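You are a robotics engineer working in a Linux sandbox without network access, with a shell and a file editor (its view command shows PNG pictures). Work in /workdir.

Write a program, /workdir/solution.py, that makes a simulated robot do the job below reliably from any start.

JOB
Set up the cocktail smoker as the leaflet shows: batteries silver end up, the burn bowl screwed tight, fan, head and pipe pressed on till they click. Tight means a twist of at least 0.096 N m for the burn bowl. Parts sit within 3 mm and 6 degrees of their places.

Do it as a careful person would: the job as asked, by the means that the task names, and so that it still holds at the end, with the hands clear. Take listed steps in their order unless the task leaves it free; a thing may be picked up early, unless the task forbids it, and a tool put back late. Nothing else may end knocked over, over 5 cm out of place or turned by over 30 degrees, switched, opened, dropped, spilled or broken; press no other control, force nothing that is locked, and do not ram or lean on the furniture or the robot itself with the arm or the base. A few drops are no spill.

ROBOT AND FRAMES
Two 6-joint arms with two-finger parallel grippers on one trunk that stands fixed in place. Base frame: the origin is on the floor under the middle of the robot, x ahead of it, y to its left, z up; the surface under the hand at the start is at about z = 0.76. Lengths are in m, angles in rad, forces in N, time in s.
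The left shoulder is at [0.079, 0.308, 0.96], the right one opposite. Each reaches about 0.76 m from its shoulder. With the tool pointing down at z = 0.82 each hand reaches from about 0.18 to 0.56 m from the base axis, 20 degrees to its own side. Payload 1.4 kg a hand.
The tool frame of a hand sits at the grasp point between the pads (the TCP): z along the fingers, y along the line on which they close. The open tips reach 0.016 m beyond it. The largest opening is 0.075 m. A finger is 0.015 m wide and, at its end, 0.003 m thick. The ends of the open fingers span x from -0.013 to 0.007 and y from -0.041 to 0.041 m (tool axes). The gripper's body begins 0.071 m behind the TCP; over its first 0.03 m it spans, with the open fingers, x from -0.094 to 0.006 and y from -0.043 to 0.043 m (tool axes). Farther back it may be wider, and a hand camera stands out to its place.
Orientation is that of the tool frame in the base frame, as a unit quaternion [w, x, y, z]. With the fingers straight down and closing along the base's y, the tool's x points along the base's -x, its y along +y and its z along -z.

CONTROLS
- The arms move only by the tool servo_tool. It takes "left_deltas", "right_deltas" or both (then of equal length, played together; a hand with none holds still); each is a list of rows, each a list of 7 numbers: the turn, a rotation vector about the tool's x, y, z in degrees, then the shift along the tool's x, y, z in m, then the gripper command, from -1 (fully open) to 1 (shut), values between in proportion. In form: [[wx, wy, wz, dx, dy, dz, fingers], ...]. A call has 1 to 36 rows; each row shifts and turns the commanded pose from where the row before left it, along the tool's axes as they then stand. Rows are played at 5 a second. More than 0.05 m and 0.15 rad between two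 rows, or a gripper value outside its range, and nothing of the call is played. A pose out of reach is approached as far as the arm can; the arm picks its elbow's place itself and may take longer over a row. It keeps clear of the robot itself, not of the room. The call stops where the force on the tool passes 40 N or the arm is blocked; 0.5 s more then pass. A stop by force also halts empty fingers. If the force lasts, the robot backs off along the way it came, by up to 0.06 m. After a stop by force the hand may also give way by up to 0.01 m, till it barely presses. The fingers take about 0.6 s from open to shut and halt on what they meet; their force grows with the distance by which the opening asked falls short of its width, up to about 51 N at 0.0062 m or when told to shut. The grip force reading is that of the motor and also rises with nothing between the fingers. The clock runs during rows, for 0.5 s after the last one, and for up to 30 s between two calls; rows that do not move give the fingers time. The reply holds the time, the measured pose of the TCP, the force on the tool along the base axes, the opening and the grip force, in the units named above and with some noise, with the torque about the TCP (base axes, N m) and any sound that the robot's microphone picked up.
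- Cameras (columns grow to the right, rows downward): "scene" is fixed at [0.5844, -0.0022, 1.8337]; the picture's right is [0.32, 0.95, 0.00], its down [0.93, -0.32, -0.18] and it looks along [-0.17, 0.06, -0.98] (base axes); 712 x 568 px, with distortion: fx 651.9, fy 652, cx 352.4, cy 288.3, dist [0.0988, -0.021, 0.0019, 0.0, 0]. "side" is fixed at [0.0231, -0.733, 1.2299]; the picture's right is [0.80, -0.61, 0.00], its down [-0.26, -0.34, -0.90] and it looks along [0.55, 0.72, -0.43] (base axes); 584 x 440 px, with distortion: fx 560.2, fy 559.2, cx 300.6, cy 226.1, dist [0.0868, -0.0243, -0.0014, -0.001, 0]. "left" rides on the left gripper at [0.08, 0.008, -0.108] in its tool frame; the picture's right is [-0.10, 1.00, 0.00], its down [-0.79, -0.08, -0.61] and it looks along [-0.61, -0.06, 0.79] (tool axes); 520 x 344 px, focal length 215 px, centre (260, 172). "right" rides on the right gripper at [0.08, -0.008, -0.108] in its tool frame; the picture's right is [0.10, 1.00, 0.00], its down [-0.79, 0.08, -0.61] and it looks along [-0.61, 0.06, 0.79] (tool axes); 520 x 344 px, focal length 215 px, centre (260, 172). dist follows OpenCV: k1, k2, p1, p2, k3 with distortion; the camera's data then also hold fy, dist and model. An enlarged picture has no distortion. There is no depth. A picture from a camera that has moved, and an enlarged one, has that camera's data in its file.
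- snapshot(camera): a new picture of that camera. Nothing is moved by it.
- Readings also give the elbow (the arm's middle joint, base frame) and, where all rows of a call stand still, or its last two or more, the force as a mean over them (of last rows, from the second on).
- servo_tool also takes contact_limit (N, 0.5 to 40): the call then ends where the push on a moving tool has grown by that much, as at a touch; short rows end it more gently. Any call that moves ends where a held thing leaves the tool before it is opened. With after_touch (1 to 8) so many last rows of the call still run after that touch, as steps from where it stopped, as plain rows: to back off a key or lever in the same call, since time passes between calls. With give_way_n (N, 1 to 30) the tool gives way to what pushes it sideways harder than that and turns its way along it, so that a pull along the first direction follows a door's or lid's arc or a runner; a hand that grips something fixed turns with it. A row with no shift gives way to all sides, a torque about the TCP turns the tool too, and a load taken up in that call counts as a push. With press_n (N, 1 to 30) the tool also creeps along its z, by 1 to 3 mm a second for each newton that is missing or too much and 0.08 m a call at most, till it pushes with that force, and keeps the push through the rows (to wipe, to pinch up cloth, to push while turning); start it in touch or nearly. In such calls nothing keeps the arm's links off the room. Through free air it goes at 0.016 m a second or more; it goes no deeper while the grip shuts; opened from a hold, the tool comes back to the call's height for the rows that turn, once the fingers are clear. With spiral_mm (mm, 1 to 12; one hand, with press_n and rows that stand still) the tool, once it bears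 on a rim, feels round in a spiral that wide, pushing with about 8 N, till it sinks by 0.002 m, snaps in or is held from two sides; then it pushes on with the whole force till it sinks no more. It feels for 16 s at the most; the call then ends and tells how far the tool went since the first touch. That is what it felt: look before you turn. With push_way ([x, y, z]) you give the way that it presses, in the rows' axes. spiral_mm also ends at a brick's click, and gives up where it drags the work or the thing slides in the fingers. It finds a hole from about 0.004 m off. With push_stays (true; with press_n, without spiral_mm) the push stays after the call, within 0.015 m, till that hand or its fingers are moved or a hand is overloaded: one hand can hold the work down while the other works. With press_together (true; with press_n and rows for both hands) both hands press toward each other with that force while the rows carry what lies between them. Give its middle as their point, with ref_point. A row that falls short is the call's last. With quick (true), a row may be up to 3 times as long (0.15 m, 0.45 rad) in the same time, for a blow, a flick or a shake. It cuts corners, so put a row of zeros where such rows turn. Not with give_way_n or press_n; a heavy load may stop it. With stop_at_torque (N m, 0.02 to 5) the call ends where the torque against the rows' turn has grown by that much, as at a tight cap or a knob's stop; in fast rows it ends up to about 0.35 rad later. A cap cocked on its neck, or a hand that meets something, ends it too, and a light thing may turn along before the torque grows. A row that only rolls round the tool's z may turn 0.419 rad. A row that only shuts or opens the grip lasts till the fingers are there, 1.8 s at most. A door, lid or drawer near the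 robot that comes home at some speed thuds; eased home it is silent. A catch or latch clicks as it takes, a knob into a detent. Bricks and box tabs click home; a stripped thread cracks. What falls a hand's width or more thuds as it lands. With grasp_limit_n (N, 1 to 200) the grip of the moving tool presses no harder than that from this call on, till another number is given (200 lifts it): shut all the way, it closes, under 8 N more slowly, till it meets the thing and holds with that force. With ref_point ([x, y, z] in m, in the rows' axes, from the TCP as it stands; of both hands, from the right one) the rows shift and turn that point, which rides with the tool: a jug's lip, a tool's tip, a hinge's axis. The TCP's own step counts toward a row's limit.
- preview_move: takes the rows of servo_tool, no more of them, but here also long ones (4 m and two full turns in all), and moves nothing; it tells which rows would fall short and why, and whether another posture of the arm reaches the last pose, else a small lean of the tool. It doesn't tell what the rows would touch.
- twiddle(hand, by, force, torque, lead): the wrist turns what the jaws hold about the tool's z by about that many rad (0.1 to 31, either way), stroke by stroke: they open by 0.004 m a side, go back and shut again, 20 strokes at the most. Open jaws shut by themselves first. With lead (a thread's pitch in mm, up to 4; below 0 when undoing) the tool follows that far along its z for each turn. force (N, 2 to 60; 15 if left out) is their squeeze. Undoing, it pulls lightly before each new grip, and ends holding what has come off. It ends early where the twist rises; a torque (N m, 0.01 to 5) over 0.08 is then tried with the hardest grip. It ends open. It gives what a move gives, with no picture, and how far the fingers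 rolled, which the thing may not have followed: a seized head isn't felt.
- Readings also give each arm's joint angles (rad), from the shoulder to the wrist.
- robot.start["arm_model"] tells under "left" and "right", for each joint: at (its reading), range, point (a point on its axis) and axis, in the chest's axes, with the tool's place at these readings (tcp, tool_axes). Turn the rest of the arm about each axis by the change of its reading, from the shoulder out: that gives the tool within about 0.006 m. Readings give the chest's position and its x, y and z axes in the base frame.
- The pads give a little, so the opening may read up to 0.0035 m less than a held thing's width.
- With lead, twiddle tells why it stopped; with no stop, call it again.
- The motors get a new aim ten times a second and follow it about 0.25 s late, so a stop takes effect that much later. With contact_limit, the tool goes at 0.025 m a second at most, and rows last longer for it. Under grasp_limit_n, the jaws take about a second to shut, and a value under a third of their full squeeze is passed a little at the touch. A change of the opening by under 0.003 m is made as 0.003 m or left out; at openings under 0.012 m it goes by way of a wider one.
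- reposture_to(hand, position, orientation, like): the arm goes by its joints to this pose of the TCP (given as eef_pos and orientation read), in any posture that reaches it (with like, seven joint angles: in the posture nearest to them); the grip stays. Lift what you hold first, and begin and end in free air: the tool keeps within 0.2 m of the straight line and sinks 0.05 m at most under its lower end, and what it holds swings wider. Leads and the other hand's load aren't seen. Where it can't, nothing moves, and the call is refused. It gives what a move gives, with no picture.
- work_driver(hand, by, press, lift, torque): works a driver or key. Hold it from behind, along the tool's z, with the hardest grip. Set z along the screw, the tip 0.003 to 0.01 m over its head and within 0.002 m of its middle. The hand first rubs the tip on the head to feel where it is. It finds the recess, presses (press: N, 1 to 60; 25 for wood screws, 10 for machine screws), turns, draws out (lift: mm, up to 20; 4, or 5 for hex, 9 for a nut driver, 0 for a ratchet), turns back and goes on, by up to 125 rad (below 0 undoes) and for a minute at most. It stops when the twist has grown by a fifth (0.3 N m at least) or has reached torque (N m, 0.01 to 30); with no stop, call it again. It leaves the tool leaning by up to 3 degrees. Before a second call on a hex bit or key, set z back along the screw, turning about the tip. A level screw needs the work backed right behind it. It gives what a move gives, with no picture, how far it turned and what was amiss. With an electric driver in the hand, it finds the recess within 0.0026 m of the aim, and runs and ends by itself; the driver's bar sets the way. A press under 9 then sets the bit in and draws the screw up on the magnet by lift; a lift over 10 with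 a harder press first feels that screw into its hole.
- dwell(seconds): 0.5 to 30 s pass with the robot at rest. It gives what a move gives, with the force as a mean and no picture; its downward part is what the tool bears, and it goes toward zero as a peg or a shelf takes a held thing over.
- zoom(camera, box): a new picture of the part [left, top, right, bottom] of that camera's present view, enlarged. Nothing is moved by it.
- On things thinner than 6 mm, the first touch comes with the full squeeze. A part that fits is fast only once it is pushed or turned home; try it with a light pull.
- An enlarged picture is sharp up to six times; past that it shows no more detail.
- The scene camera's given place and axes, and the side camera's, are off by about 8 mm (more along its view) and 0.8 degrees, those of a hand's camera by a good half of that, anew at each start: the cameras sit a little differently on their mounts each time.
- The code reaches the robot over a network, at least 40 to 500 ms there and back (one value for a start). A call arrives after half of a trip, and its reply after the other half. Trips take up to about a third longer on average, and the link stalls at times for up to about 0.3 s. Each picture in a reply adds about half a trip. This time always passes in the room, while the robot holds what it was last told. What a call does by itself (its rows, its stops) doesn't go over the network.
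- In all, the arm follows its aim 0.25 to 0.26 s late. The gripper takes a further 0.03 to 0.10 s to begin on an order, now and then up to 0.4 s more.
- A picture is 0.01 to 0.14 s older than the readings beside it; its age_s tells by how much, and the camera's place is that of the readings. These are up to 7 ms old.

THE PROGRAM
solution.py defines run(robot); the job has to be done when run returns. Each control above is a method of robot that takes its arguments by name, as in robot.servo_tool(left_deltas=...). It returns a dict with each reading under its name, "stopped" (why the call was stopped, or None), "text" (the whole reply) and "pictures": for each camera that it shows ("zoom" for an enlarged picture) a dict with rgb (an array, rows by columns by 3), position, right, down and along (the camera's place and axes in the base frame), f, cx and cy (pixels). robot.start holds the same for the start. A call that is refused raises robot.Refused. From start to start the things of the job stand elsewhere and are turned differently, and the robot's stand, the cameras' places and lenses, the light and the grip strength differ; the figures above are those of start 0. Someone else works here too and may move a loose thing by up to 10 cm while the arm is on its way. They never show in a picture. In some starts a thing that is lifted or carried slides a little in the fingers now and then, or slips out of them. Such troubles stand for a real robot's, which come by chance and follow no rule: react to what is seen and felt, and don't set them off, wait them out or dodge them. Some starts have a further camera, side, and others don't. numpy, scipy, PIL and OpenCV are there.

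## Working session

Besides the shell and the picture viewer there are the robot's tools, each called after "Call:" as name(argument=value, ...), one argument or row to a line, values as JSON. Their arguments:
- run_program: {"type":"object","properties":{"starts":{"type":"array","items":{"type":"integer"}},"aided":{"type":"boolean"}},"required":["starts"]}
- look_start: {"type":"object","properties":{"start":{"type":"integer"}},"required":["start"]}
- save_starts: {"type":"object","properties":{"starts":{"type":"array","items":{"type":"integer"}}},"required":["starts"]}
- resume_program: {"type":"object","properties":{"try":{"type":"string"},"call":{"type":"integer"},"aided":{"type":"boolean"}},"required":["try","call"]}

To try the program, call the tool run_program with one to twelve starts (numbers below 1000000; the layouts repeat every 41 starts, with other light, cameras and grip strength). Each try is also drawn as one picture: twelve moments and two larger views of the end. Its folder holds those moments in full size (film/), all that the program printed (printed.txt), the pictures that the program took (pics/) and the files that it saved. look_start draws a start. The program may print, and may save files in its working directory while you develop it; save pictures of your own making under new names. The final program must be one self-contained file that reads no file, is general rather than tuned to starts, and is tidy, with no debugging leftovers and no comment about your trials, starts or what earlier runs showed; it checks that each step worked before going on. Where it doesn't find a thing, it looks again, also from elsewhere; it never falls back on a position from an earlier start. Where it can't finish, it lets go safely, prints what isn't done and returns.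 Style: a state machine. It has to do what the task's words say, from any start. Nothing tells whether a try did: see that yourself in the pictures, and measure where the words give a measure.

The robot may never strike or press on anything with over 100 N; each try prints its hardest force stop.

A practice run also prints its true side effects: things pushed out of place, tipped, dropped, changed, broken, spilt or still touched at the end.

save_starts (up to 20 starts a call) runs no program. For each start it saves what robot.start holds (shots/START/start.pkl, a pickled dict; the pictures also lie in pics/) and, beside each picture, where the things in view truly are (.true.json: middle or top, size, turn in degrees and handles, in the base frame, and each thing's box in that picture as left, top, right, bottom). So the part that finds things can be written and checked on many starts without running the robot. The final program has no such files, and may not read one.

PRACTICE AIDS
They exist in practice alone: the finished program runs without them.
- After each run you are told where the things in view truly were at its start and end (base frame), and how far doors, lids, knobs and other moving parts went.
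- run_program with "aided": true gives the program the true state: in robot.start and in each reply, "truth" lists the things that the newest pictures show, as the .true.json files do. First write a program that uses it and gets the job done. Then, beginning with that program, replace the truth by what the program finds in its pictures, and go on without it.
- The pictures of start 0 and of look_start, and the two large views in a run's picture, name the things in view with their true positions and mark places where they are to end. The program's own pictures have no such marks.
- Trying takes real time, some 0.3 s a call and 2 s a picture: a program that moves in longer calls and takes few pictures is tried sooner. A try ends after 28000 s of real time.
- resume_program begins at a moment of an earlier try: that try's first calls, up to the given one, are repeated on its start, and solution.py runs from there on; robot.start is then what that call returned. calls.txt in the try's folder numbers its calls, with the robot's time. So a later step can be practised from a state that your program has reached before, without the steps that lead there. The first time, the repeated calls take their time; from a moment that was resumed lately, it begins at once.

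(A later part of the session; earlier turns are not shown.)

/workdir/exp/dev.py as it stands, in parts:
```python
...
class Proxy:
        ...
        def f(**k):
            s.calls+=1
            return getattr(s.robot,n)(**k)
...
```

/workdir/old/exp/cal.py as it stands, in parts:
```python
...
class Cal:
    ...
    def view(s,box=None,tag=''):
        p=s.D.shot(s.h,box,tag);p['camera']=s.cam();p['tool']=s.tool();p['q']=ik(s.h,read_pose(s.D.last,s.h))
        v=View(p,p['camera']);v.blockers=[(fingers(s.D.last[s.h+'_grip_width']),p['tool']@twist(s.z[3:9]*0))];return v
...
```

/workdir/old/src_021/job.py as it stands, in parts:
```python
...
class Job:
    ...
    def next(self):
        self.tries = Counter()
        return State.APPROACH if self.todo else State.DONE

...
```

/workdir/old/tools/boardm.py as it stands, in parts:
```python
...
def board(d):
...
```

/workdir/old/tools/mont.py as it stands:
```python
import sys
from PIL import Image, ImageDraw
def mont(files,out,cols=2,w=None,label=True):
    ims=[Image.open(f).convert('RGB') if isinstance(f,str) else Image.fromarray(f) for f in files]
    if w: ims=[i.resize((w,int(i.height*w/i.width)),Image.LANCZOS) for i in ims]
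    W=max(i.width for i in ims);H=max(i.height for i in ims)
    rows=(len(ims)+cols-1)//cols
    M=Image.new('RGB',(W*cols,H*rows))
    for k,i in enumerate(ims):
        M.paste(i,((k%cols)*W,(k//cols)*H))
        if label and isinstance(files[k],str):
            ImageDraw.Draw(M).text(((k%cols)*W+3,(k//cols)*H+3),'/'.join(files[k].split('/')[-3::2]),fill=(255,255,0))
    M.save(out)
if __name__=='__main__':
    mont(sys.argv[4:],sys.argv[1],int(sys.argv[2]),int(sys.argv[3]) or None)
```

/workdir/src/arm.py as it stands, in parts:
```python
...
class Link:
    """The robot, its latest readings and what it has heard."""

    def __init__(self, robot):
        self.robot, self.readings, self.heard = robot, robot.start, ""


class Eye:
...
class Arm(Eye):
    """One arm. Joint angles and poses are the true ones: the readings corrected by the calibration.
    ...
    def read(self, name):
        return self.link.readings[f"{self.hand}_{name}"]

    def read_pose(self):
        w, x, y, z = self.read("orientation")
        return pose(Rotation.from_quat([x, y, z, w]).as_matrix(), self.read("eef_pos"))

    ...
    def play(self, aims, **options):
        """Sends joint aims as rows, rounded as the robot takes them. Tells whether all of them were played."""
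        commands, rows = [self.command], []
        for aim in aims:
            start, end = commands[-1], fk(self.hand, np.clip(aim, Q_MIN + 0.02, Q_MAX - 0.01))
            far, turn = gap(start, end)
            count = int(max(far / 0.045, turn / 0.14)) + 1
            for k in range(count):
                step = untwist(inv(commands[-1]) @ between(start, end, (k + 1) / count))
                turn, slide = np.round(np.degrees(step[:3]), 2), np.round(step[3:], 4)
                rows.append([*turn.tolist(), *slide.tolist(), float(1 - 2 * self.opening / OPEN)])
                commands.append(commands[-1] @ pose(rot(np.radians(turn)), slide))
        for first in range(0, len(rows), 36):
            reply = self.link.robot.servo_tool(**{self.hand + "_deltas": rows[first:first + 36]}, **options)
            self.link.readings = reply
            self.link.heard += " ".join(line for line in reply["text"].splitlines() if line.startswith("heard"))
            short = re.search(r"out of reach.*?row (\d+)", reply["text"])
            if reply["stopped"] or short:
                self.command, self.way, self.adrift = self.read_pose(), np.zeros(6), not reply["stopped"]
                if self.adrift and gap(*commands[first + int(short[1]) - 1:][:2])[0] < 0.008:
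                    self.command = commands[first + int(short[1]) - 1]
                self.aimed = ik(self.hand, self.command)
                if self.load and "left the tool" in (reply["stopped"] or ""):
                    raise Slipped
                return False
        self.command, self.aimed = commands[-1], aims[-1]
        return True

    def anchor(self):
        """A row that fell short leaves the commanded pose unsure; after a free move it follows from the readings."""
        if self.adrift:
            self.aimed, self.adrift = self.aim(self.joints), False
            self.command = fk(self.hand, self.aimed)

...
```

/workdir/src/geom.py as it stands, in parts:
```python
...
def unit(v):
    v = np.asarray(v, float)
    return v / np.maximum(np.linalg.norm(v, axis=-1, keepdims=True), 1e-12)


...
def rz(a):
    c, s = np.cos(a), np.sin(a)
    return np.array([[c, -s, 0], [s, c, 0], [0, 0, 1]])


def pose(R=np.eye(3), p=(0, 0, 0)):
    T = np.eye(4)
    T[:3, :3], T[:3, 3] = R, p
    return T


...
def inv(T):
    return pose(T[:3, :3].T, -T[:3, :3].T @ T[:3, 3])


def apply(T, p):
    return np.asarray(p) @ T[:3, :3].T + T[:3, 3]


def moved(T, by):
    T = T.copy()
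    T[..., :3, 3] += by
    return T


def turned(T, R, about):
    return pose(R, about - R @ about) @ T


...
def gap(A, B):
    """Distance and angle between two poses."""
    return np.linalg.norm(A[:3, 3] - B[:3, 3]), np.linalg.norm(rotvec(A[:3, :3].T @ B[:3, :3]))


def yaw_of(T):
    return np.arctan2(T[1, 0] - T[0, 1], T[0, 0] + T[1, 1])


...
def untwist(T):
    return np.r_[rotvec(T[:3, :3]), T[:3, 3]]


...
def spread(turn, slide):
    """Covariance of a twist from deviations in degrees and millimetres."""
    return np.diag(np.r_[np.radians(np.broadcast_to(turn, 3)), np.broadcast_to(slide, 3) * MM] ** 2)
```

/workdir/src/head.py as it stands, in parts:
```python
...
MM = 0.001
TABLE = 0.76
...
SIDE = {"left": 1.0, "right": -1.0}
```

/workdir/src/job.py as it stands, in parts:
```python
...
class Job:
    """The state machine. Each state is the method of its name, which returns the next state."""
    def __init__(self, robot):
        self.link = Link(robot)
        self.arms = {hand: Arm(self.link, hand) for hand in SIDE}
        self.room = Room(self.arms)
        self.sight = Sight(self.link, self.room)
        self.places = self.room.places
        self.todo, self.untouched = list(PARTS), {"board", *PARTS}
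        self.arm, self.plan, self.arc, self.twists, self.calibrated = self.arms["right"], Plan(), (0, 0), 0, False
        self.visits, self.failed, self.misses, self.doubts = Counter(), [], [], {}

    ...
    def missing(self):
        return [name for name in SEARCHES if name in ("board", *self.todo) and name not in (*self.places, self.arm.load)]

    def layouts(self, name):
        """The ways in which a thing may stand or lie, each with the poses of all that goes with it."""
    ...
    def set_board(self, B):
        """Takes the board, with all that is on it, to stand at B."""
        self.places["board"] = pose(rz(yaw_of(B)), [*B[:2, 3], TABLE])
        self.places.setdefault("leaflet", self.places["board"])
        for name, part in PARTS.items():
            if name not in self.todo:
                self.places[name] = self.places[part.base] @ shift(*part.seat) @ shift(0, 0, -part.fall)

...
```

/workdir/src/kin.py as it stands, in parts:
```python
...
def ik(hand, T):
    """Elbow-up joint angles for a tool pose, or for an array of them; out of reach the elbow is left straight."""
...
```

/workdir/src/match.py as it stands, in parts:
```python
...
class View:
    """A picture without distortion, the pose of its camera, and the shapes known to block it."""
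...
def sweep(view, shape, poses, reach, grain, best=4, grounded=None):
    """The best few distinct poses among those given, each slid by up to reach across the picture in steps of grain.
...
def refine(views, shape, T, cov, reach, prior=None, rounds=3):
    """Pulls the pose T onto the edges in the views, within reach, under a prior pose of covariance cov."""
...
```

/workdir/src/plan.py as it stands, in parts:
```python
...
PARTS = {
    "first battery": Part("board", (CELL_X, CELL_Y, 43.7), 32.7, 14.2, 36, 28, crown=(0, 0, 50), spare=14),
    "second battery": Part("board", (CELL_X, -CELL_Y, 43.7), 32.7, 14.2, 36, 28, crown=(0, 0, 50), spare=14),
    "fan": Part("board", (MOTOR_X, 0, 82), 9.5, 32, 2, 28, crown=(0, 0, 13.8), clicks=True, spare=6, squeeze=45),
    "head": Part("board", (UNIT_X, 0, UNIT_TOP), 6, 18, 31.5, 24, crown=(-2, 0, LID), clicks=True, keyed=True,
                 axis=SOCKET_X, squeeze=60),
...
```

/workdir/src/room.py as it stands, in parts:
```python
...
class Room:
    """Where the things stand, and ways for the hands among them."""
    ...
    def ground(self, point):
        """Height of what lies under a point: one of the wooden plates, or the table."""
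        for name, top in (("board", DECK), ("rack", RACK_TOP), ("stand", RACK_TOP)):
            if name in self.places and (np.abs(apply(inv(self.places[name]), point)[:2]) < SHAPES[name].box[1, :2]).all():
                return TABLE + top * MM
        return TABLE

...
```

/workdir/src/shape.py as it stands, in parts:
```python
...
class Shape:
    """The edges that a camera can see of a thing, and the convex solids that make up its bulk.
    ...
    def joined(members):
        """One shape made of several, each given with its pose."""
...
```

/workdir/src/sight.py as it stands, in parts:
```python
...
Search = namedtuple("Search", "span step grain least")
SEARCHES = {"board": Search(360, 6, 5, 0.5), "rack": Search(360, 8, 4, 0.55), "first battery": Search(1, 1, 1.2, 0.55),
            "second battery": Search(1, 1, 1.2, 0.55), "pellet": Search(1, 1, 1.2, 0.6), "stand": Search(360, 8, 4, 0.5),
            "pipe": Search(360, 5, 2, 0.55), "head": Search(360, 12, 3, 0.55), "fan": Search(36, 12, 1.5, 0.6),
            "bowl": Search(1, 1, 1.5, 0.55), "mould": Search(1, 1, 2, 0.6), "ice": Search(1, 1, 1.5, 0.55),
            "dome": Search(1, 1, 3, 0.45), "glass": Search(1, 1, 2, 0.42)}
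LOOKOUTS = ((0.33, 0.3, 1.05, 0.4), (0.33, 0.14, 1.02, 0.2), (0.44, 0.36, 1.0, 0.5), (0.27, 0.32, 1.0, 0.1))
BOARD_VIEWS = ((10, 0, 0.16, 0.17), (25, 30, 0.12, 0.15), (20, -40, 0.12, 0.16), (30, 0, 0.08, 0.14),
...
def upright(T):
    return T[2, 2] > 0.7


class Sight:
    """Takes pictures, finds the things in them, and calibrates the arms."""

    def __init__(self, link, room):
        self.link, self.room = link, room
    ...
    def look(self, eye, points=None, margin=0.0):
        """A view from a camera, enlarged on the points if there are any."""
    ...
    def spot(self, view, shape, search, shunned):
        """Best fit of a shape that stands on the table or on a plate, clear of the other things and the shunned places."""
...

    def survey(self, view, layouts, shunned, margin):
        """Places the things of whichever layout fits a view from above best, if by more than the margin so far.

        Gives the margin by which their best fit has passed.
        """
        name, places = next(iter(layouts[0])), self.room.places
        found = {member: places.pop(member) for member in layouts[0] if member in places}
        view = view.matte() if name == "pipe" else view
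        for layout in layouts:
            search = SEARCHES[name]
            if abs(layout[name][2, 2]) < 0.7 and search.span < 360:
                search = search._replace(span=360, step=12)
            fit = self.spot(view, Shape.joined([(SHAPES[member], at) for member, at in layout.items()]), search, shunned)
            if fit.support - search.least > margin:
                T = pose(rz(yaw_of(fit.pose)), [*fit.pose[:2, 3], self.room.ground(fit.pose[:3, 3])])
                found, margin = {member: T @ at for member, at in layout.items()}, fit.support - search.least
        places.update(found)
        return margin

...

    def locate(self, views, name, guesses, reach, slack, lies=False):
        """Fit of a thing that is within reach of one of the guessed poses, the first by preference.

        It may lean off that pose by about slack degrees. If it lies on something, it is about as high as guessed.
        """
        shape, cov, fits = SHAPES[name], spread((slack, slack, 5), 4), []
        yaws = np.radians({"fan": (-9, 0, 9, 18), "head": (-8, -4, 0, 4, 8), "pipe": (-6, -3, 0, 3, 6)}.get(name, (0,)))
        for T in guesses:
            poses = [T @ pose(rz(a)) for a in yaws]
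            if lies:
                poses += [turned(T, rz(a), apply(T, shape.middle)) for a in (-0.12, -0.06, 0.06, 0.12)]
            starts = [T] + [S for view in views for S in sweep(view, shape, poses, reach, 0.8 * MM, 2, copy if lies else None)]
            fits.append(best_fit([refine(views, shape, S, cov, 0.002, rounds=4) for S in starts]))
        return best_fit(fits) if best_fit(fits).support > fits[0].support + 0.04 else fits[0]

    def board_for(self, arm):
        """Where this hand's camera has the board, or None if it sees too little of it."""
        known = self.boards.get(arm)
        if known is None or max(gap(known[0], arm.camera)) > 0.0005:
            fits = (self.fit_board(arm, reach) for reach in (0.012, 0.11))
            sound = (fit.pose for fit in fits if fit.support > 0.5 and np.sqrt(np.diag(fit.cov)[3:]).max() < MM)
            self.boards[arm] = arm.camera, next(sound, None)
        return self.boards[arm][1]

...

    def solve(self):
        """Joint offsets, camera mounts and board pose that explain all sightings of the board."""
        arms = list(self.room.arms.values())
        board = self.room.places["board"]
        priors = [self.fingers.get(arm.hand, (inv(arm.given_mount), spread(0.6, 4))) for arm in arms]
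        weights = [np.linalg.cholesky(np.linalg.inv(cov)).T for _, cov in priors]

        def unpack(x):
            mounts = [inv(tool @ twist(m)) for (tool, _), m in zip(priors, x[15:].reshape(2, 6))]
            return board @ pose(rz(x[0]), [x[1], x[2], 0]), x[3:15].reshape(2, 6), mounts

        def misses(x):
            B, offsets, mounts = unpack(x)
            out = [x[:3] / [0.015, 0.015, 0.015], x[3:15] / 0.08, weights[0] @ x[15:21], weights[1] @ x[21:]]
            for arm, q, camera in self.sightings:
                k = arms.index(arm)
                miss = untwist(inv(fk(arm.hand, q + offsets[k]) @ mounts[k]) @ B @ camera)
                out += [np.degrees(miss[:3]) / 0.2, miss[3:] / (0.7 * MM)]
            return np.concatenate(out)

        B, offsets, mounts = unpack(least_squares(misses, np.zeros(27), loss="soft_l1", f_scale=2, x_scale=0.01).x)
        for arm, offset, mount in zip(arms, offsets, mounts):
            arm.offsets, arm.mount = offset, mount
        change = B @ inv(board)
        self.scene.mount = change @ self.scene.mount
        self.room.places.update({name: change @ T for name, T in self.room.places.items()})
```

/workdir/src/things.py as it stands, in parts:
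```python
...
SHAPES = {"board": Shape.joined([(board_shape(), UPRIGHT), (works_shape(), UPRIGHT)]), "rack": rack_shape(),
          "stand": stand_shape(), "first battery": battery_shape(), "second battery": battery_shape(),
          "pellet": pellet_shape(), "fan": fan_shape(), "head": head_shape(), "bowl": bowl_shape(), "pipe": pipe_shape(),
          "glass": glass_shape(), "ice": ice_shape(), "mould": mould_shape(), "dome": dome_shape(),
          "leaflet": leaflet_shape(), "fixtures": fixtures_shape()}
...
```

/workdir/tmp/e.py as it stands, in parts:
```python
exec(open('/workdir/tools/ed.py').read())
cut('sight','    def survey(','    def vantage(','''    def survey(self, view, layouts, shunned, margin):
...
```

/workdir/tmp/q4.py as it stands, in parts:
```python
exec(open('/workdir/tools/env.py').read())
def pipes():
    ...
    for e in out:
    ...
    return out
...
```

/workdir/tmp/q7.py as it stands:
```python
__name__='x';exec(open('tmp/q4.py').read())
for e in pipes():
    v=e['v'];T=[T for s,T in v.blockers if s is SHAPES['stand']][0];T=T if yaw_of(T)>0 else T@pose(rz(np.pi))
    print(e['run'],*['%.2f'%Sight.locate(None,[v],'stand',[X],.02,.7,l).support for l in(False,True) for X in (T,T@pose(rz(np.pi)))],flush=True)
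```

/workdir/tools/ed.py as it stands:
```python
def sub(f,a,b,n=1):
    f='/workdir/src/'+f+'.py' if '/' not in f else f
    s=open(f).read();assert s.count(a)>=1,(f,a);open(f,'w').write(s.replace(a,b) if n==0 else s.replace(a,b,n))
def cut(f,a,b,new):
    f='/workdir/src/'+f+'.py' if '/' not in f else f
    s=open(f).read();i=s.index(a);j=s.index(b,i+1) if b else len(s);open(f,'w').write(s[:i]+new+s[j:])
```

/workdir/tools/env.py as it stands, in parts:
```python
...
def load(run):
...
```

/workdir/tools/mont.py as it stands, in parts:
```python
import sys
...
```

```bash
cd /workdir && cat > tmp/q8.py <<'E'
exec(open('/workdir/tools/env.py').read())
import glob
os.makedirs('tmp/ov',exist_ok=True)
for run in '022_start3 023_start4 031_start5 026_start6 026_start7 026_start8 029_start9 031_start10 031_start11 033_start12 034_start13 033_start14 033_start15 034_start16 034_start17 034_start18 034_start19'.split():
    L=pickle.load(open(f'runs/{run}/views.pkl','rb'))
    ref={}
    for e in L:
        if e['tag'].endswith('approach'): ref.setdefault(e['fits'][0][0],e['fits'][0][1])
    cks=sorted(glob.glob(f'runs/{run}/ck_*.pkl'),key=lambda f:int(f.split('_')[-1][:-4]))
    c=next(c for c in (pickle.load(open(f,'rb')) for f in cks) if c['state']=='approach')
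    ref['board']=c['places']['board']
    hands=[]
    for e in L:
        if e['tag'].endswith('approach'): break
        if e['tag'] in('overview left','overview right'): hands.append(e['views'][0])
    pickle.dump(dict(view=L[0]['views'][0],ref=ref,hands=hands),open(f'tmp/ov/{run.split("start")[1]}.pkl','wb'));print(run,L[0]['tag'],len(ref),len(hands))
E
python tmp/q8.py; rm tmp/ov.pkl
python - <<'E'
exec(open('tools/ed.py').read())
sub('sight','''    def survey(self, view''','''    def register(self, view):
        """Puts a view's camera right by the board, which is placed if it is missing. Tells whether the view shows it."""
        places = self.room.places
        known = places.pop("board", None)
        B = self.spot(view, self.landmark, SEARCHES["board"], []).pose
        starts = [moved(B, (view.eye - B[:3, 3]) * part) for part in np.linspace(-0.045, 0.045, 7)]
        fit = best_fit([refine([view], self.landmark, T, spread(1, 15), 0.004, rounds=4) for T in starts])
        if fit.support > SEARCHES["board"].least:
            known = on_ground(fit.pose, TABLE) if known is None else known
            view.camera = known @ inv(fit.pose) @ view.camera
        if known is not None:
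            places["board"] = known
        return fit.support > SEARCHES["board"].least

    def survey(self, view''')
sub('sight','''    return T[2, 2] > 0.7

''','''    return T[2, 2] > 0.7


def on_ground(T, height):
    return pose(rz(yaw_of(T)), [*T[:2, 3], height])

''')
sub('sight','''T = pose(rz(yaw_of(fit.pose)), [*fit.pose[:2, 3], self.room.ground(fit.pose[:3, 3])])''','''T = on_ground(fit.pose, self.room.ground(fit.pose[:3, 3]))''')
sub('job','''pose(rz(yaw_of(B)), [*B[:2, 3], TABLE])''','on_ground(B, TABLE)')
E
cat > tmp/q9.py <<'E'
exec(open('/workdir/tools/env.py').read())
def fmt(x): return '[%.1f %.1f %.1f deg | %.1f %.1f %.1f mm]'%(*np.degrees(x[:3]),*(x[3:]*1e3))
_b=best_fit
def best_fit(f):
    global LAST
    LAST=_b(f);return LAST
for k in sys.argv[1:]:
    d=pickle.load(open(f'tmp/ov/{k}.pkl','rb'));p=d['view'];v=View(p,p['camera']);ref=d['ref']
    s=Sight.__new__(Sight);s.room=Room({});s.landmark=SHAPES['board'];P=s.room.places;P['board']=P['leaflet']=ref['board']
    j=Job.__new__(Job);j.untouched={'board',*PARTS};j.todo=list(PARTS)
    ok=s.register(v);out=[k,'%.2f'%LAST.support,fmt(untwist(inv(ref['board'])@LAST.pose)),'\n  ']
    for name in SEARCHES:
        if name in PARTS and name not in P:
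            lay=j.layouts(name);m=s.survey(v,lay,[],0);f=LAST;t='%s %.2f'%(name.split()[0],f.support)
            if SEARCHES[next(iter(lay[0]))].span==360:
                W=Shape.joined([(SHAPES[a],at) for a,at in lay[0].items()]);t+='/%.2f'%refine([v],W,f.pose@pose(rz(np.pi)),spread((.3,.3,6),(6,6,2)),.006,rounds=4).support
            if name in P and name in ref: t+=' (%.0f%s)'%(np.linalg.norm((P[name]-ref[name])[:2,3])*1e3,' %.0f'%np.degrees(yaw_of(P[name])) if name in('pipe','head','first battery') else '')
            out.append(t)
    print(*out,flush=True)
E
(python tmp/q9.py 3 4 5 6 7 8 9 10 11 > tmp/o1.txt &  python tmp/q9.py 12 13 14 15 16 17 18 19 > tmp/o2.txt; wait); cat tmp/o1.txt tmp/o2.txt
```

```text
022_start3 overview scene 11 0
023_start4 overview scene 11 0
031_start5 overview scene 11 0
026_start6 overview scene 11 0
026_start7 overview scene 11 0
026_start8 overview scene 11 0
029_start9 overview scene 11 0
031_start10 overview scene 11 0
031_start11 overview scene 11 0
033_start12 overview scene 11 0
034_start13 overview scene 11 2
033_start14 overview scene 11 0
033_start15 overview scene 11 0
034_start16 overview scene 11 2
034_start17 overview scene 11 1
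034_start18 overview scene 10 3
034_start19 overview scene 11 2
3 0.83 [0.3 0.4 -4.1 deg | 30.9 3.3 -0.1 mm] 
   first 0.73/0.57 (4 -76) pipe 0.69/0.74 (9 105) head 0.79/0.53 (7 -90) fan 0.87 (3) bowl 0.83 (9) ice 0.83 (3) dome 0.86 (13) glass 0.64 (4)
4 0.88 [0.8 0.3 1.0 deg | -11.4 15.7 -12.0 mm] 
   first 0.77/0.62 (3 -88) pipe 0.71/0.57 (5 86) head 0.84/0.57 (1 -87) fan 0.91 (1) bowl 0.82 (1) ice 0.85 (9) dome 0.77 (7) glass 0.53 (7)
5 0.87 [0.6 0.4 -0.6 deg | 8.2 8.7 15.7 mm] 
   first 0.83/0.71 (2 -99) pipe 0.78/0.68 (9 54) head 0.60/0.53 (4 -106) fan 0.94 (0) bowl 0.64 (1) ice 0.93 (5) dome 0.81 (5) glass 0.79 (2)
6 0.88 [-0.2 -0.4 -0.4 deg | 12.9 -4.9 3.5 mm] 
   first 0.75/0.60 (1 -104) pipe 0.80/0.64 (9 101) head 0.88/0.55 (0 -88) fan 0.89 (4) bowl 0.86 (1) ice 0.85 (3) dome 0.82 (5) glass 0.51 (2)
7 0.83 [-0.2 0.4 2.3 deg | -38.5 -15.3 15.8 mm] 
   first 0.81/0.66 (2 -83) pipe 0.78/0.64 (13 109) head 0.72/0.51 (3 -89) fan 0.87 (7) bowl 0.87 (6) ice 0.90 (7) dome 0.75 (5) glass 0.73 (4)
8 0.89 [0.4 0.6 0.9 deg | -7.3 5.4 -5.9 mm] 
   first 0.80/0.62 (2 -62) pipe 0.82/0.64 (5 70) head 0.82/0.57 (1 -95) fan 0.90 (2) bowl 0.82 (2) ice 0.88 (5) dome 0.74 (6) glass 0.74 (4)
9 0.84 [0.1 0.2 1.5 deg | -4.7 0.8 -3.2 mm] 
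   first 0.76/0.60 (1 -111) pipe 0.68/0.52 (7 101) head 0.76/0.56 (2 -115) fan 0.88 (1) bowl 0.84 (3) ice 0.90 (5) dome 0.68 (7) glass 0.60 (4)
10 0.88 [0.4 -0.1 1.1 deg | 2.2 18.2 3.7 mm] 
   first 0.79/0.63 (1 -116) pipe 0.77/0.64 (9 90) head 0.83/0.58 (4 -127) fan 0.89 (3) bowl 0.83 (5) ice 0.91 (6) dome 0.72 (2) glass 0.61 (5)
11 0.85 [-0.5 0.6 1.6 deg | -0.4 -14.3 0.1 mm] 
   first 0.75/0.61 (1 -85) pipe 0.81/0.68 (12 76) head 0.78/0.52 (3 -88) fan 0.90 (4) bowl 0.88 (4) ice 0.79 (4) dome 0.90 (10) glass 0.63 (4)
12 0.88 [0.6 0.3 -0.1 deg | -4.6 6.9 3.0 mm] 
   first 0.77/0.63 (2 -102) pipe 0.76/0.65 (4 84) head 0.79/0.54 (1 -94) fan 0.91 (5) bowl 0.85 (1) ice 0.85 (6) dome 0.84 (7) glass 0.64 (6)
13 0.85 [-0.1 1.6 2.7 deg | -43.0 -23.0 -15.0 mm] 
   first 0.79/0.66 (1 -83) pipe 0.83/0.77 (3 86) head 0.51/0.45 fan 0.91 (1) bowl 0.65 (795) ice 0.93 (9) dome 0.87 (5) glass 0.76 (7)
14 0.85 [-1.3 0.4 -2.5 deg | 13.6 -18.5 -7.5 mm] 
   first 0.77/0.59 (1 -93) pipe 0.80/0.65 (12 102) head 0.86/0.56 (2 -111) fan 0.91 (4) bowl 0.85 (4) ice 0.73 (5) dome 0.86 (7) glass 0.63 (5)
15 0.86 [-0.2 0.4 0.7 deg | -13.1 2.5 3.9 mm] 
   first 0.75/0.60 (2 -78) pipe 0.79/0.64 (11 96) head 0.75/0.59 (5 -127) fan 0.90 (3) bowl 0.83 (10) ice 0.85 (5) dome 0.80 (8) glass 0.62 (4)
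16 0.87 [-0.9 0.9 0.9 deg | -32.8 -12.8 5.3 mm] 
   first 0.78/0.62 (2 -90) pipe 0.75/0.65 (14 82) head 0.80/0.54 (3 -83) fan 0.92 (2) bowl 0.86 (6) ice 0.90 (3) dome 0.84 (5) glass 0.71 (4)
17 0.81 [0.3 -0.5 0.1 deg | 14.3 1.9 7.0 mm] 
   first 0.83/0.75 (2 -68) pipe 0.81/0.83 (3 90) head 0.56/0.46 (3 -88) fan 0.90 (3) bowl 0.78 (6) ice 0.91 (2) dome 0.88 (4) glass 0.72 (3)
18 0.84 [-0.8 0.5 -0.9 deg | 5.0 -26.4 -18.3 mm] 
   first 0.78/0.64 (2 -91) pipe 0.76/0.64 head 0.72/0.47 (4 -119) fan 0.91 (1) bowl 0.88 (3) ice 0.89 (18) dome 0.84 (11) glass 0.74 (4)
19 0.87 [-0.7 1.1 0.1 deg | -7.7 -11.6 -4.4 mm] 
   first 0.75/0.60 (0 -74) pipe 0.74/0.65 (11 73) head 0.72/0.38 (3 -102) fan 0.90 (0) bowl 0.88 (1) ice 0.77 (4) dome 0.81 (7) glass 0.58 (6)
```

```bash
cd /workdir && python - <<'E'
exec(open('tools/ed.py').read())
cut('sight','    def locate(self','    def board_for','''    def locate(self, views, name, guesses, reach, slack, rests=False):
        """Fit of a thing that is within reach of one of the guessed poses, the first by preference.

        It may lean off that pose by about slack degrees. If it rests on something, it is about as high as guessed.
        """
        shape, cov, fits = SHAPES[name], spread((slack, slack, 5), 4), []
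        for T in guesses:
            poses = [T @ pose(rz(a)) for a in np.radians(TURNS.get(name, [0]))]
            if rests and not upright(T):
                poses += [turned(T, rz(a), apply(T, shape.middle)) for a in (-0.12, -0.06, 0.06, 0.12)]
            starts = [T] + [S for view in views for S in sweep(view, shape, poses, reach, 0.8 * MM, 2, copy if rests else None)]
            if rests:
                starts += [moved(S, by * unit(views[0].eye - apply(S, shape.middle))) for S in starts[1:2] for by in DEPTHS]
            fits.append(best_fit([refine(views, shape, S, cov, 0.002, rounds=4) for S in starts]))
        return best_fit(fits) if best_fit(fits).support > fits[0].support + 0.04 else fits[0]

''')
sub('sight','LOOKOUTS =','''TURNS = {"fan": (-9, 0, 9, 18), "head": (-8, -4, 0, 4, 8), "pipe": (-6, -3, 0, 3, 6), "stand": (-6, -3, 0, 3, 6)}
LOOKOUTS =''')
E
cat > tmp/q10.py <<'E'
exec(open('/workdir/tools/env.py').read())
rng=np.random.default_rng(0);res={}
for run in sys.argv[1:]:
    seen=set()
    for e in load(run):
        if not e['tag'].endswith('approach') or e['tag'] in seen: continue
        seen.add(e['tag']);n,T=e['fits'][0];v=e['views'][0]
        if n=='pipe' and yaw_of(T)<0: continue
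        for k in range(4):
            a=k*np.pi/2+rng.normal()*.3;G=moved(pose(rz(yaw_of(T)+rng.normal()*.03),T[:3,3]),[.018*np.cos(a),.018*np.sin(a),rng.normal()*.003])
            r=[]
            for rests,DEPTHS in((0,()),(1,()),(1,(-.008,.008))):
                f=Sight.locate(None,[v],n,[G],.02,.7,rests);r+=[np.linalg.norm(apply(f.pose,SHAPES[n].middle)-apply(T,SHAPES[n].middle))<.004,f.support]
            res.setdefault(n,[]).append(r)
for n,r in res.items(): print(n,len(r),np.mean(r,0),np.min(r,0))
E
(python tmp/q10.py 031_start5 033_start12 034_start17 > tmp/o1.txt &  python tmp/q10.py 034_start16 034_start19 033_start15 > tmp/o2.txt; wait); cat tmp/o1.txt tmp/o2.txt
```

```text
first battery 12 [1.   0.74 1.   0.83 1.   0.83] [1.   0.59 1.   0.78 1.   0.78]
second battery 12 [1.   0.71 1.   0.81 1.   0.81] [1.   0.5  1.   0.78 1.   0.78]
fan 12 [0.92 0.82 1.   0.88 1.   0.88] [0.   0.7  1.   0.87 1.   0.87]
head 12 [0.83 0.73 1.   0.88 1.   0.88] [0.   0.49 1.   0.85 1.   0.85]
bowl 12 [1.   0.8  1.   0.89 1.   0.89] [1.   0.63 1.   0.86 1.   0.86]
pellet 12 [0.92 0.76 1.   0.91 1.   0.91] [0.   0.4  1.   0.88 1.   0.9 ]
glass 12 [0.75 0.71 0.92 0.8  0.92 0.81] [0.   0.41 0.   0.32 0.   0.35]
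ice 12 [0.67 0.81 0.75 0.81 0.92 0.88] [0.   0.54 0.   0.4  0.   0.54]
dome 12 [0.92 0.74 0.92 0.81 1.   0.84] [0.   0.32 0.   0.47 1.   0.83]
pipe 8 [0.62 0.64 0.38 0.6  0.38 0.66] [0.   0.42 0.   0.28 0.   0.45]
first battery 12 [1.   0.68 1.   0.78 1.   0.78] [1.   0.46 1.   0.71 1.   0.71]
second battery 12 [1.   0.68 1.   0.81 1.   0.81] [1.   0.46 1.   0.77 1.   0.77]
fan 12 [1.   0.79 1.   0.86 1.   0.86] [1.   0.74 1.   0.84 1.   0.85]
head 12 [0.67 0.65 1.   0.83 1.   0.83] [0.   0.37 1.   0.74 1.   0.75]
bowl 12 [1.   0.71 1.   0.86 1.   0.87] [1.   0.58 1.   0.83 1.   0.83]
pellet 12 [0.75 0.65 1.   0.87 1.   0.87] [0.   0.35 1.   0.84 1.   0.84]
glass 12 [0.58 0.65 0.75 0.74 0.75 0.8 ] [0.   0.31 0.   0.29 0.   0.48]
ice 12 [0.5  0.77 0.92 0.87 0.92 0.87] [0.   0.47 0.   0.57 0.   0.57]
dome 12 [0.92 0.8  0.83 0.73 1.   0.83] [0.   0.61 0.   0.44 1.   0.47]
pipe 8 [0.5  0.72 0.75 0.7  0.62 0.72] [0.   0.53 0.   0.43 0.   0.46]
```

```bash
cd /workdir && python - <<'E'
exec(open('tools/ed.py').read())
cut('sight','            starts = [T] + [S for view in views for S in sweep','        return best_fit(fits) if','''            starts = [S for view, ground in product(views, (None, copy)[:1 + rests])
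                      for S in sweep(view, shape, poses, reach, 0.8 * MM, 2, ground)]
            fit = best_fit([refine(views, shape, S, cov, 0.002, rounds=4) for S in (T, *starts)])
            ray = unit(views[0].eye - apply(fit.pose, shape.middle))
            fits.append(best_fit([fit] + [refine(views, shape, moved(fit.pose, by * ray), cov, 0.002, rounds=4) for by in DEPTHS]))
''')
sub('/workdir/tmp/q10.py','((0,()),(1,()),(1,(-.008,.008)))','((1,()),(1,(-.007,.007)),(1,(-.014,-.007,.007,.014)))')
E
(python tmp/q10.py 031_start5 033_start12 034_start17 > tmp/o1.txt &  python tmp/q10.py 034_start16 034_start19 033_start15 > tmp/o2.txt; wait); cat tmp/o1.txt tmp/o2.txt
```

```text
first battery 12 [1.   0.83 1.   0.83 1.   0.83] [1.   0.78 1.   0.78 1.   0.78]
second battery 12 [1.   0.81 1.   0.81 1.   0.81] [1.   0.78 1.   0.78 1.   0.78]
fan 12 [1.   0.88 1.   0.88 1.   0.88] [1.   0.87 1.   0.88 1.   0.88]
head 12 [1.   0.88 1.   0.88 1.   0.88] [1.   0.85 1.   0.85 1.   0.85]
bowl 12 [1.   0.89 1.   0.89 1.   0.89] [1.   0.86 1.   0.86 1.   0.86]
pellet 12 [1.   0.91 1.   0.91 1.   0.91] [1.   0.88 1.   0.9  1.   0.9 ]
glass 12 [0.92 0.81 1.   0.85 1.   0.85] [0.   0.41 1.   0.59 1.   0.59]
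ice 12 [0.75 0.83 0.75 0.84 0.75 0.84] [0.   0.54 0.   0.54 0.   0.54]
dome 12 [0.92 0.83 1.   0.85 1.   0.85] [0.   0.68 1.   0.81 1.   0.81]
pipe 8 [0.62 0.67 0.75 0.69 0.62 0.7 ] [0.   0.45 0.   0.5  0.   0.6 ]
first battery 12 [1.   0.78 1.   0.79 1.   0.79] [1.   0.71 1.   0.72 1.   0.72]
second battery 12 [1.   0.81 1.   0.82 1.   0.82] [1.   0.77 1.   0.77 1.   0.77]
fan 12 [1.   0.86 1.   0.86 1.   0.86] [1.   0.84 1.   0.85 1.   0.85]
head 12 [1.   0.83 1.   0.84 1.   0.84] [1.   0.74 1.   0.8  1.   0.8 ]
bowl 12 [1.   0.86 1.   0.87 1.   0.87] [1.   0.83 1.   0.83 1.   0.83]
pellet 12 [1.   0.87 1.   0.87 1.   0.87] [1.   0.84 1.   0.84 1.   0.84]
glass 12 [0.83 0.8  1.   0.87 1.   0.87] [0.   0.52 1.   0.61 1.   0.62]
ice 12 [0.92 0.87 0.92 0.87 0.92 0.87] [0.   0.58 0.   0.58 0.   0.58]
dome 12 [0.92 0.83 1.   0.85 1.   0.85] [0.   0.61 1.   0.78 1.   0.78]
pipe 8 [0.75 0.76 0.5  0.79 0.5  0.79] [0.   0.69 0.   0.72 0.   0.72]
```

```bash
cd /workdir && python - <<'E'
exec(open('tools/ed.py').read())
cut('sight','            if rests and not upright(T):','        return best_fit(fits) if','''            if rests and not upright(T):
                poses += [turned(T, rz(a), apply(T, shape.middle)) for a in (-0.12, -0.06, 0.06, 0.12)]
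            ray = unit(views[0].eye - apply(T, shape.middle))
            if rests:
                poses = [moved(S, part * reach * ray * [1, 1, 0]) for S, part in product(poses, PARTS_)]
            starts = [S for view in views for S in sweep(view, shape, poses, reach, 0.8 * MM, 2 + rests, copy if rests else None)]
            fit = best_fit([refine(views, shape, S, cov, 0.002, rounds=4) for S in (T, *starts)])
            fits.append(best_fit([fit] + [refine(views, shape, moved(fit.pose, by * ray), cov, 0.002, rounds=4) for by in DEPTHS]))
''')
sub('/workdir/tmp/q10.py','rests,DEPTHS in((1,()),(1,(-.007,.007)),(1,(-.014,-.007,.007,.014)))','rests,DEPTHS,PARTS_ in ((1,(),(-.8,0,.8)),(1,(-.005,.005),(-.8,0,.8)),(1,(),(-1,-.5,0,.5,1)))')
E
(python tmp/q10.py 031_start5 033_start12 034_start17 > tmp/o1.txt &  python tmp/q10.py 034_start16 034_start19 033_start15 > tmp/o2.txt; wait); cat tmp/o1.txt tmp/o2.txt
```

```text
first battery 12 [1.   0.83 1.   0.83 1.   0.83] [1.   0.77 1.   0.77 1.   0.78]
second battery 12 [1.   0.81 1.   0.81 1.   0.81] [1.   0.78 1.   0.78 1.   0.78]
fan 12 [1.   0.88 1.   0.88 1.   0.88] [1.   0.87 1.   0.87 1.   0.87]
head 12 [1.   0.88 1.   0.88 1.   0.88] [1.   0.85 1.   0.85 1.   0.85]
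bowl 12 [1.   0.89 1.   0.89 1.   0.89] [1.   0.86 1.   0.86 1.   0.86]
pellet 12 [1.   0.91 1.   0.91 1.   0.91] [1.   0.89 1.   0.9  1.   0.9 ]
glass 12 [1.   0.87 1.   0.87 1.   0.87] [1.   0.85 1.   0.85 1.   0.85]
ice 12 [1.   0.91 1.   0.92 1.   0.91] [1.   0.85 1.   0.87 1.   0.86]
dome 12 [1.   0.84 1.   0.85 1.   0.84] [1.   0.82 1.   0.83 1.   0.82]
pipe 8 [0.5  0.64 0.5  0.69 0.5  0.63] [0.   0.37 0.   0.54 0.   0.37]
first battery 12 [1.   0.78 1.   0.79 1.   0.78] [1.   0.71 1.   0.72 1.   0.71]
second battery 12 [1.   0.81 1.   0.82 1.   0.81] [1.   0.77 1.   0.78 1.   0.78]
fan 12 [1.   0.86 1.   0.86 1.   0.86] [1.   0.85 1.   0.85 1.   0.84]
head 12 [1.   0.84 1.   0.84 1.   0.83] [1.  0.8 1.  0.8 1.  0.8]
bowl 12 [1.   0.86 1.   0.87 1.   0.86] [1.   0.83 1.   0.83 1.   0.83]
pellet 12 [1.   0.87 1.   0.87 1.   0.87] [1.   0.84 1.   0.85 1.   0.84]
glass 12 [1.   0.89 1.   0.89 1.   0.89] [1.   0.88 1.   0.88 1.   0.88]
ice 12 [1.   0.89 1.   0.89 1.   0.89] [1.   0.84 1.   0.85 1.   0.84]
dome 12 [1.   0.86 1.   0.86 1.   0.86] [1.   0.85 1.   0.85 1.   0.85]
pipe 8 [1.   0.78 1.   0.81 1.   0.79] [1.   0.72 1.   0.78 1.   0.7 ]
```

```bash
cd /workdir && python - <<'E'
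exec(open('tools/ed.py').read())
cut('sight','    def locate(self','    def board_for','''    def locate(self, views, name, guesses, reach, slack, rests=False):
        """Fit of a thing that is within reach of one of the guessed poses, the first by preference.

        It may lean off that pose by about slack degrees. If it rests on something, it is about as high as guessed.
        A single view is searched at several depths.
        """
        shape, cov, fits = SHAPES[name], spread((slack, slack, 5), 4), []
        for T in guesses:
            middle, poses = apply(T, shape.middle), [T @ pose(rz(a)) for a in np.radians(TURNS.get(name, [0]))]
            if rests and not upright(T):
                poses += [turned(T, rz(a), middle) for a in (-0.12, -0.06, 0.06, 0.12)]
            rays = [way * unit(views[0].eye - middle) for way in (1, -1) if len(views) == 1]
            poses += [moved(S, 0.8 * reach * ray * [1, 1, not rests]) for S, ray in product(poses, rays)]
            starts = [S for view in views
                      for S in sweep(view, shape, poses, reach, 0.8 * MM, 2 + len(rays), copy if rests else None)]
            fit = best_fit([refine(views, shape, S, cov, 0.002, rounds=4) for S in (T, *starts)])
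            starts = [moved(fit.pose, 0.005 * ray) for ray in rays]
            fits.append(best_fit([fit] + [refine(views, shape, S, cov, 0.002, rounds=4) for S in starts]))
        return best_fit(fits) if best_fit(fits).support > fits[0].support + 0.04 else fits[0]

''')
E
cat > tmp/q11.py <<'E'
exec(open('/workdir/tools/env.py').read())
for run in '022_start3 025_start4 031_start5 026_start7 026_start8 029_start9 031_start10 032_start10 031_start11 033_start12 034_start13 033_start14 033_start15 034_start16 034_start17 034_start19'.split():
    L=load(run);out=[]
    for tag in('pipe hand_over','pipe align'):
        for e in [e for e in L if e['tag']==tag][:3]:
            T=e['fits'][0][1];out.append('/'.join('%.2f'%Sight.locate(None,e['views'],'pipe',[X],.01,2).support for X in(T,T@pose(rz(np.pi)))))
        out.append('|')
    print(run,*out,flush=True)
E
sed -i 's/for l in(False,True)/for l in(True,)/' tmp/q7.py; (python tmp/q11.py > tmp/o1.txt &  python tmp/q7.py > tmp/o2.txt; wait); cat tmp/o1.txt; paste - - - - < tmp/o2.txt
```

```text
022_start3 0.75/0.67 0.71/0.63 0.62/0.54 | 0.73/0.71 0.68/0.68 0.73/0.67 |
025_start4 0.74/0.73 0.76/0.74 | 0.64/0.62 0.69/0.65 0.70/0.68 |
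031_start5 0.92/0.87 0.83/0.72 | 0.64/0.63 0.69/0.64 0.67/0.63 |
026_start7 0.86/0.78 0.88/0.83 | 0.65/0.61 0.66/0.63 0.67/0.65 |
026_start8 0.96/0.92 0.78/0.71 | 0.69/0.58 0.68/0.65 0.68/0.68 |
029_start9 | |
031_start10 0.68/0.63 0.69/0.70 | 0.38/0.44 0.74/0.65 |
032_start10 0.51/0.49 0.53/0.47 0.54/0.46 | 0.63/0.58 0.70/0.67 0.68/0.66 |
031_start11 0.90/0.85 0.86/0.74 | 0.64/0.59 0.71/0.69 0.72/0.69 |
033_start12 0.92/0.88 0.89/0.80 | 0.66/0.65 0.71/0.71 0.71/0.72 |
034_start13 | 0.50/0.58 0.52/0.63 0.55/0.65 |
033_start14 0.68/0.54 0.72/0.61 | 0.59/0.56 0.61/0.64 0.61/0.61 |
033_start15 0.71/0.66 0.70/0.54 | 0.62/0.58 0.63/0.63 0.60/0.62 |
034_start16 0.79/0.67 0.80/0.71 | 0.67/0.55 0.69/0.64 0.69/0.63 |
034_start17 | 0.54/0.68 0.57/0.71 0.56/0.72 |
034_start19 0.70/0.56 0.68/0.60 0.67/0.58 | |
022_start3 0.76 0.58	022_start3 0.82 0.62	023_start4 0.58 0.49	023_start4 0.70 0.52
025_start4 0.67 0.50	025_start4 0.70 0.53	025_start5 0.64 0.47	025_start5 0.77 0.33
026_start6 0.82 0.58	026_start6 0.85 0.62	026_start6 0.00 0.00	026_start7 0.81 0.60
026_start7 0.88 0.61	026_start8 0.79 0.54	026_start8 0.79 0.37	029_start9 0.85 0.63
029_start9 0.85 0.60	031_start10 0.83 0.69	031_start10 0.86 0.66	031_start11 0.68 0.54
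031_start11 0.85 0.57	031_start5 0.77 0.58	031_start5 0.82 0.47	033_start12 0.73 0.54
033_start12 0.85 0.60	033_start14 0.76 0.54	033_start14 0.82 0.60	033_start15 0.74 0.51
033_start15 0.77 0.54	034_start13 0.87 0.64	034_start13 0.87 0.61	034_start16 0.81 0.72
034_start16 0.82 0.67	034_start17 0.81 0.61	034_start17 0.78 0.55	034_start19 0.67 0.57
034_start19 0.83 0.62	034_start19 0.81 0.58	034_start19 0.81 0.53	
```

```bash
cd /workdir && python - <<'E'
exec(open('tools/ed.py').read())
# both arms hold where they are after a stop
sub('arm','''        self.robot, self.readings, self.heard = robot, robot.start, ""
''','''        self.robot, self.readings, self.heard, self.arms = robot, robot.start, "", {}
        self.arms.update({hand: Arm(self, hand) for hand in SIDE})
''')
sub('arm','''        self.robot, self.readings, self.heard, self.arms = robot, robot.start, "", {}
        self.arms.update({hand: Arm(self, hand) for hand in SIDE})
''','''        self.robot, self.readings, self.heard = robot, robot.start, ""
        self.arms = {hand: Arm(self, hand) for hand in SIDE}
''')
sub('arm','"""The robot, its latest readings and what it has heard."""','"""The robot, its latest readings, what it has heard, and its arms."""')
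sub('job','''        self.arms = {hand: Arm(self.link, hand) for hand in SIDE}
''','''        self.arms = self.link.arms
''')
cut('arm','            short = re.search(','        self.command, self.aimed = commands[-1]','''            short = re.search(r"out of reach.*?row (\\d+)", reply["text"])
            if reply["stopped"]:
                for arm in self.link.arms.values():
                    arm.halt(arm.read_pose(), False)
                if self.load and "left the tool" in reply["stopped"]:
                    raise Slipped
                return False
            if short:
                last, missed = commands[first + int(short[1]) - 1:][:2]
                self.halt(last if gap(last, missed)[0] < 0.008 else self.read_pose(), True)
                return False
''')
sub('arm','''    def anchor(self):''','''    def halt(self, command, adrift):
        """Takes note of the pose that is commanded after a call has ended early; a stop holds both arms where they are."""
        self.command, self.aimed, self.way, self.adrift = command, ik(self.hand, command), np.zeros(6), adrift

    def anchor(self):''')
# scene camera
sub('sight','''        self.scene.mount = change @ self.scene.mount
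''','')
sub('sight','''    def solve(self):''','''    def calibrate_scene(self):
        view = self.look(self.scene, apply(self.room.places["board"], self.landmark.points), 0.06)
        self.register(view)
        self.scene.mount = view.camera

    def solve(self):''')
sub('sight','''SEARCHES = {"board": Search(360, 6, 5, 0.5), "rack": Search(360, 8, 4, 0.55), "first battery": Search(1, 1, 1.2, 0.55),
''','''SEARCHES = {"rack": Search(360, 8, 4, 0.55), "first battery": Search(1, 1, 1.2, 0.55),
''')
cut('sight','    def register(self','    def survey','''    def register(self, view):
        """Puts a view's camera right by the board. If the board's place isn't known, it is taken from the view."""
        places, search = self.room.places, Search(360, 6, 5, 0.55)
        known = places.pop("board", None)
        B = self.spot(view, self.landmark, search, []).pose
        starts = [moved(B, (view.eye - B[:3, 3]) * part) for part in np.linspace(-0.045, 0.045, 7)]
        fit = best_fit([refine([view], self.landmark, T, spread(1, 15), 0.004, rounds=4) for T in starts])
        if fit.support > search.least:
            known = on_ground(fit.pose, TABLE) if known is None else known
            view.camera = known @ inv(fit.pose) @ view.camera
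        if known is not None:
            places["board"] = known

''')
E
grep -n '"board"' src/job.py
```

```text
48:        self.todo, self.untouched = list(PARTS), {"board", *PARTS}
103:        return [name for name in SEARCHES if name in ("board", *self.todo) and name not in (*self.places, self.arm.load)]
120:        self.places["board"] = on_ground(B, TABLE)
121:        self.places.setdefault("leaflet", self.places["board"])
244:        if "board" in self.missing or self.calibrated and self.name in self.missing:
263:                if self.doubts.pop("board", 0):
264:                    self.set_board(self.places["board"])
266:            if not (self.missing or self.doubts) or not self.calibrated and "board" in self.places:
268:        hopeless = {"board", self.name} & set(self.missing) and not self.misses
372:        arm, was = self.arm, self.places["board"]
374:            del self.places["board"]
376:        if gap(was, self.places["board"])[0] > 0.02:
```

```bash
cd /workdir && grep -h "grain=3, least=0.45" runs/034_start18/log.txt | awk '{print $6,$8,$9,$10,$11}' | paste - - - - | head -20; echo; grep -h "grain=2, least=0.55" runs/034_start13/log.txt runs/034_start17/log.txt | awk '{print $6}' | sort | uniq -c | paste -s; echo; grep -h "grain=2, least=0.55" runs/02[789]*/log.txt runs/03[0-3]*/log.txt | cut -c50-120 | sort -r | head -20
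```

```text
0.75 [564.93 359.63 755.56] 0	0.76 [562.47 372.84 755.66] -0	0.40 [484.51 127.7 778.51] -0	0.48 [507.84 -18.36 773.98] 0
0.36 [ 562.54 -125.5 759.95]	0.34 [516.79 -86.23 760.53] 0	0.39 [482.88 44.8 778.7 ]	0.32 [618.6 383.59 760.75] 0
0.32 [ 558.18 -348. 760.3	0.40 [484.65 127.69 778.44] 0	0.49 [513.36 92.39 779.57] -0	0.38 [ 563.97 -125.6 759.17]
0.49 [529.96 52.98 778.22] 0	0.39 [467.45 42.37 779.74] -0	0.36 [617.54 383.12 761.07] -0	0.29 [ 558.65 -345. 760.25]
0.41 [484.56 127.6 778.74] -0	0.45 [512.06 -23.61 777.16] 0	0.35 [ 495.26 -345.18 759.61]	0.37 [539.78 71.67 778.57] -0
0.40 [467.79 43.24 776.97] 0	0.34 [619.17 383.51 760.45] -0	0.30 [ 557.2 -347.68 761.32]	0.46 [490.98 36.6 776.89] -0
0.40 [484.57 127.49 778.46] 0	0.47 [513.5 91.91 779.46] 0	0.36 [ 562.54 -126.58 759.34]	0.33 [ 457.44 -401.65 761.51]
0.42 [472.54 46.73 776.52] 0	0.32 [457.96 193.74 758.33] 0	0.30 [ 603.22 -124.17 759.25]	0.41 [484.53 127.87 778.47] -0
0.46 [513.84 91.52 779.11] 0	0.33 [ 559.45 -127.4 760.76]	0.40 [518. -86.41 759.43] 0	0.38 [468.41 43.28 776.86] -0
0.33 [617.14 382.54 761.09] 0	0.29 [ 540.86 -116.17 759.43]	0.41 [484.57 127.69 778.6 ]	0.40 [ 541.08 -186.15 771.63]
0.35 [501.79 -41.32 776.56] -0	0.51 [530.97 53.09 777.48] -0	0.40 [597.63 -82.23 759.97] -0	0.34 [617.98 383.45 761.09] 0
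0.41 [484.59 127.72 778.48] -0	0.44 [508.23 -18.63 778.87] 0	0.32 [501.13 -44.74 778.27] 0	0.38 [519.96 -91.13 758.2 ]
0.39 [482.74 43.78 778.39] -0	0.32 [620.34 384.37 759.52] 0	0.30 [ 604.03 -124.86 759.26]	0.45 [491.45 36.46 777.19] 0
0.36 [ 472.78 -345.51 759.19]			

      1 0.23	      2 0.26	      3 0.27	      4 0.28	      6 0.29	      6 0.30	      2 0.31	      2 0.32	      3 0.33	      4 0.34	      1 0.35	     17 0.36	     12 0.37	     13 0.38	     10 0.39	     10 0.40	     14 0.41	     16 0.42	      8 0.43	      4 0.44	      9 0.45	      3 0.46	      8 0.47	     13 0.48	      2 0.49	      6 0.50	      4 0.51	      1 0.52	      4 0.54	      2 0.55	      2 0.56	      3 0.57	      2 0.58	      1 0.59	      1 0.60	      1 0.62	      2 0.63	      1 0.64	      4 0.65	      1 0.66	      3 0.67	      1 0.72	      1 0.73	      1 0.75	      1 0.76	      1 0.79	      1 0.82	      1 0.83	      1 0.84

55) 0.89 129 [ 747.06 -314.33  759.26] -169
55) 0.88 129 [ 746.83 -316.09  759.21] -167
55) 0.87 129 [ 747.05 -314.31  759.24] -169
55) 0.86 106 [ 746.67 -313.62  760.19] 10
55) 0.86 105 [ 746.57 -315.71  759.7 ] 12
55) 0.85 106 [ 746.78 -313.82  759.88] 10
55) 0.75 88 [ 841.68 -276.18  759.97] 91
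55) 0.74 88 [ 841.73 -276.22  759.91] 91
55) 0.71 99 [402.25  27.17 759.32] 104
55) 0.71 90 [ 729.23 -272.15  760.33] -88
55) 0.70 145 [ 719.28 -298.28  759.56] -78
55) 0.69 99 [402.35  26.67 759.34] 103
55) 0.69 145 [ 719.2  -298.17  759.76] -78
55) 0.64 170 [462.75  -3.72 778.23] 102
55) 0.64 168 [462.75  -3.7  778.14] 102
55) 0.64 121 [ 719.28 -298.31  759.5 ] 102
55) 0.63 158 [434.6   37.11 759.15] -85
55) 0.62 121 [ 719.26 -298.28  759.56] 102
55) 0.61 96 [ 728.67 -303.96  759.82] 13
55) 0.61 96 [ 728.54 -303.79  760.02] 13
```

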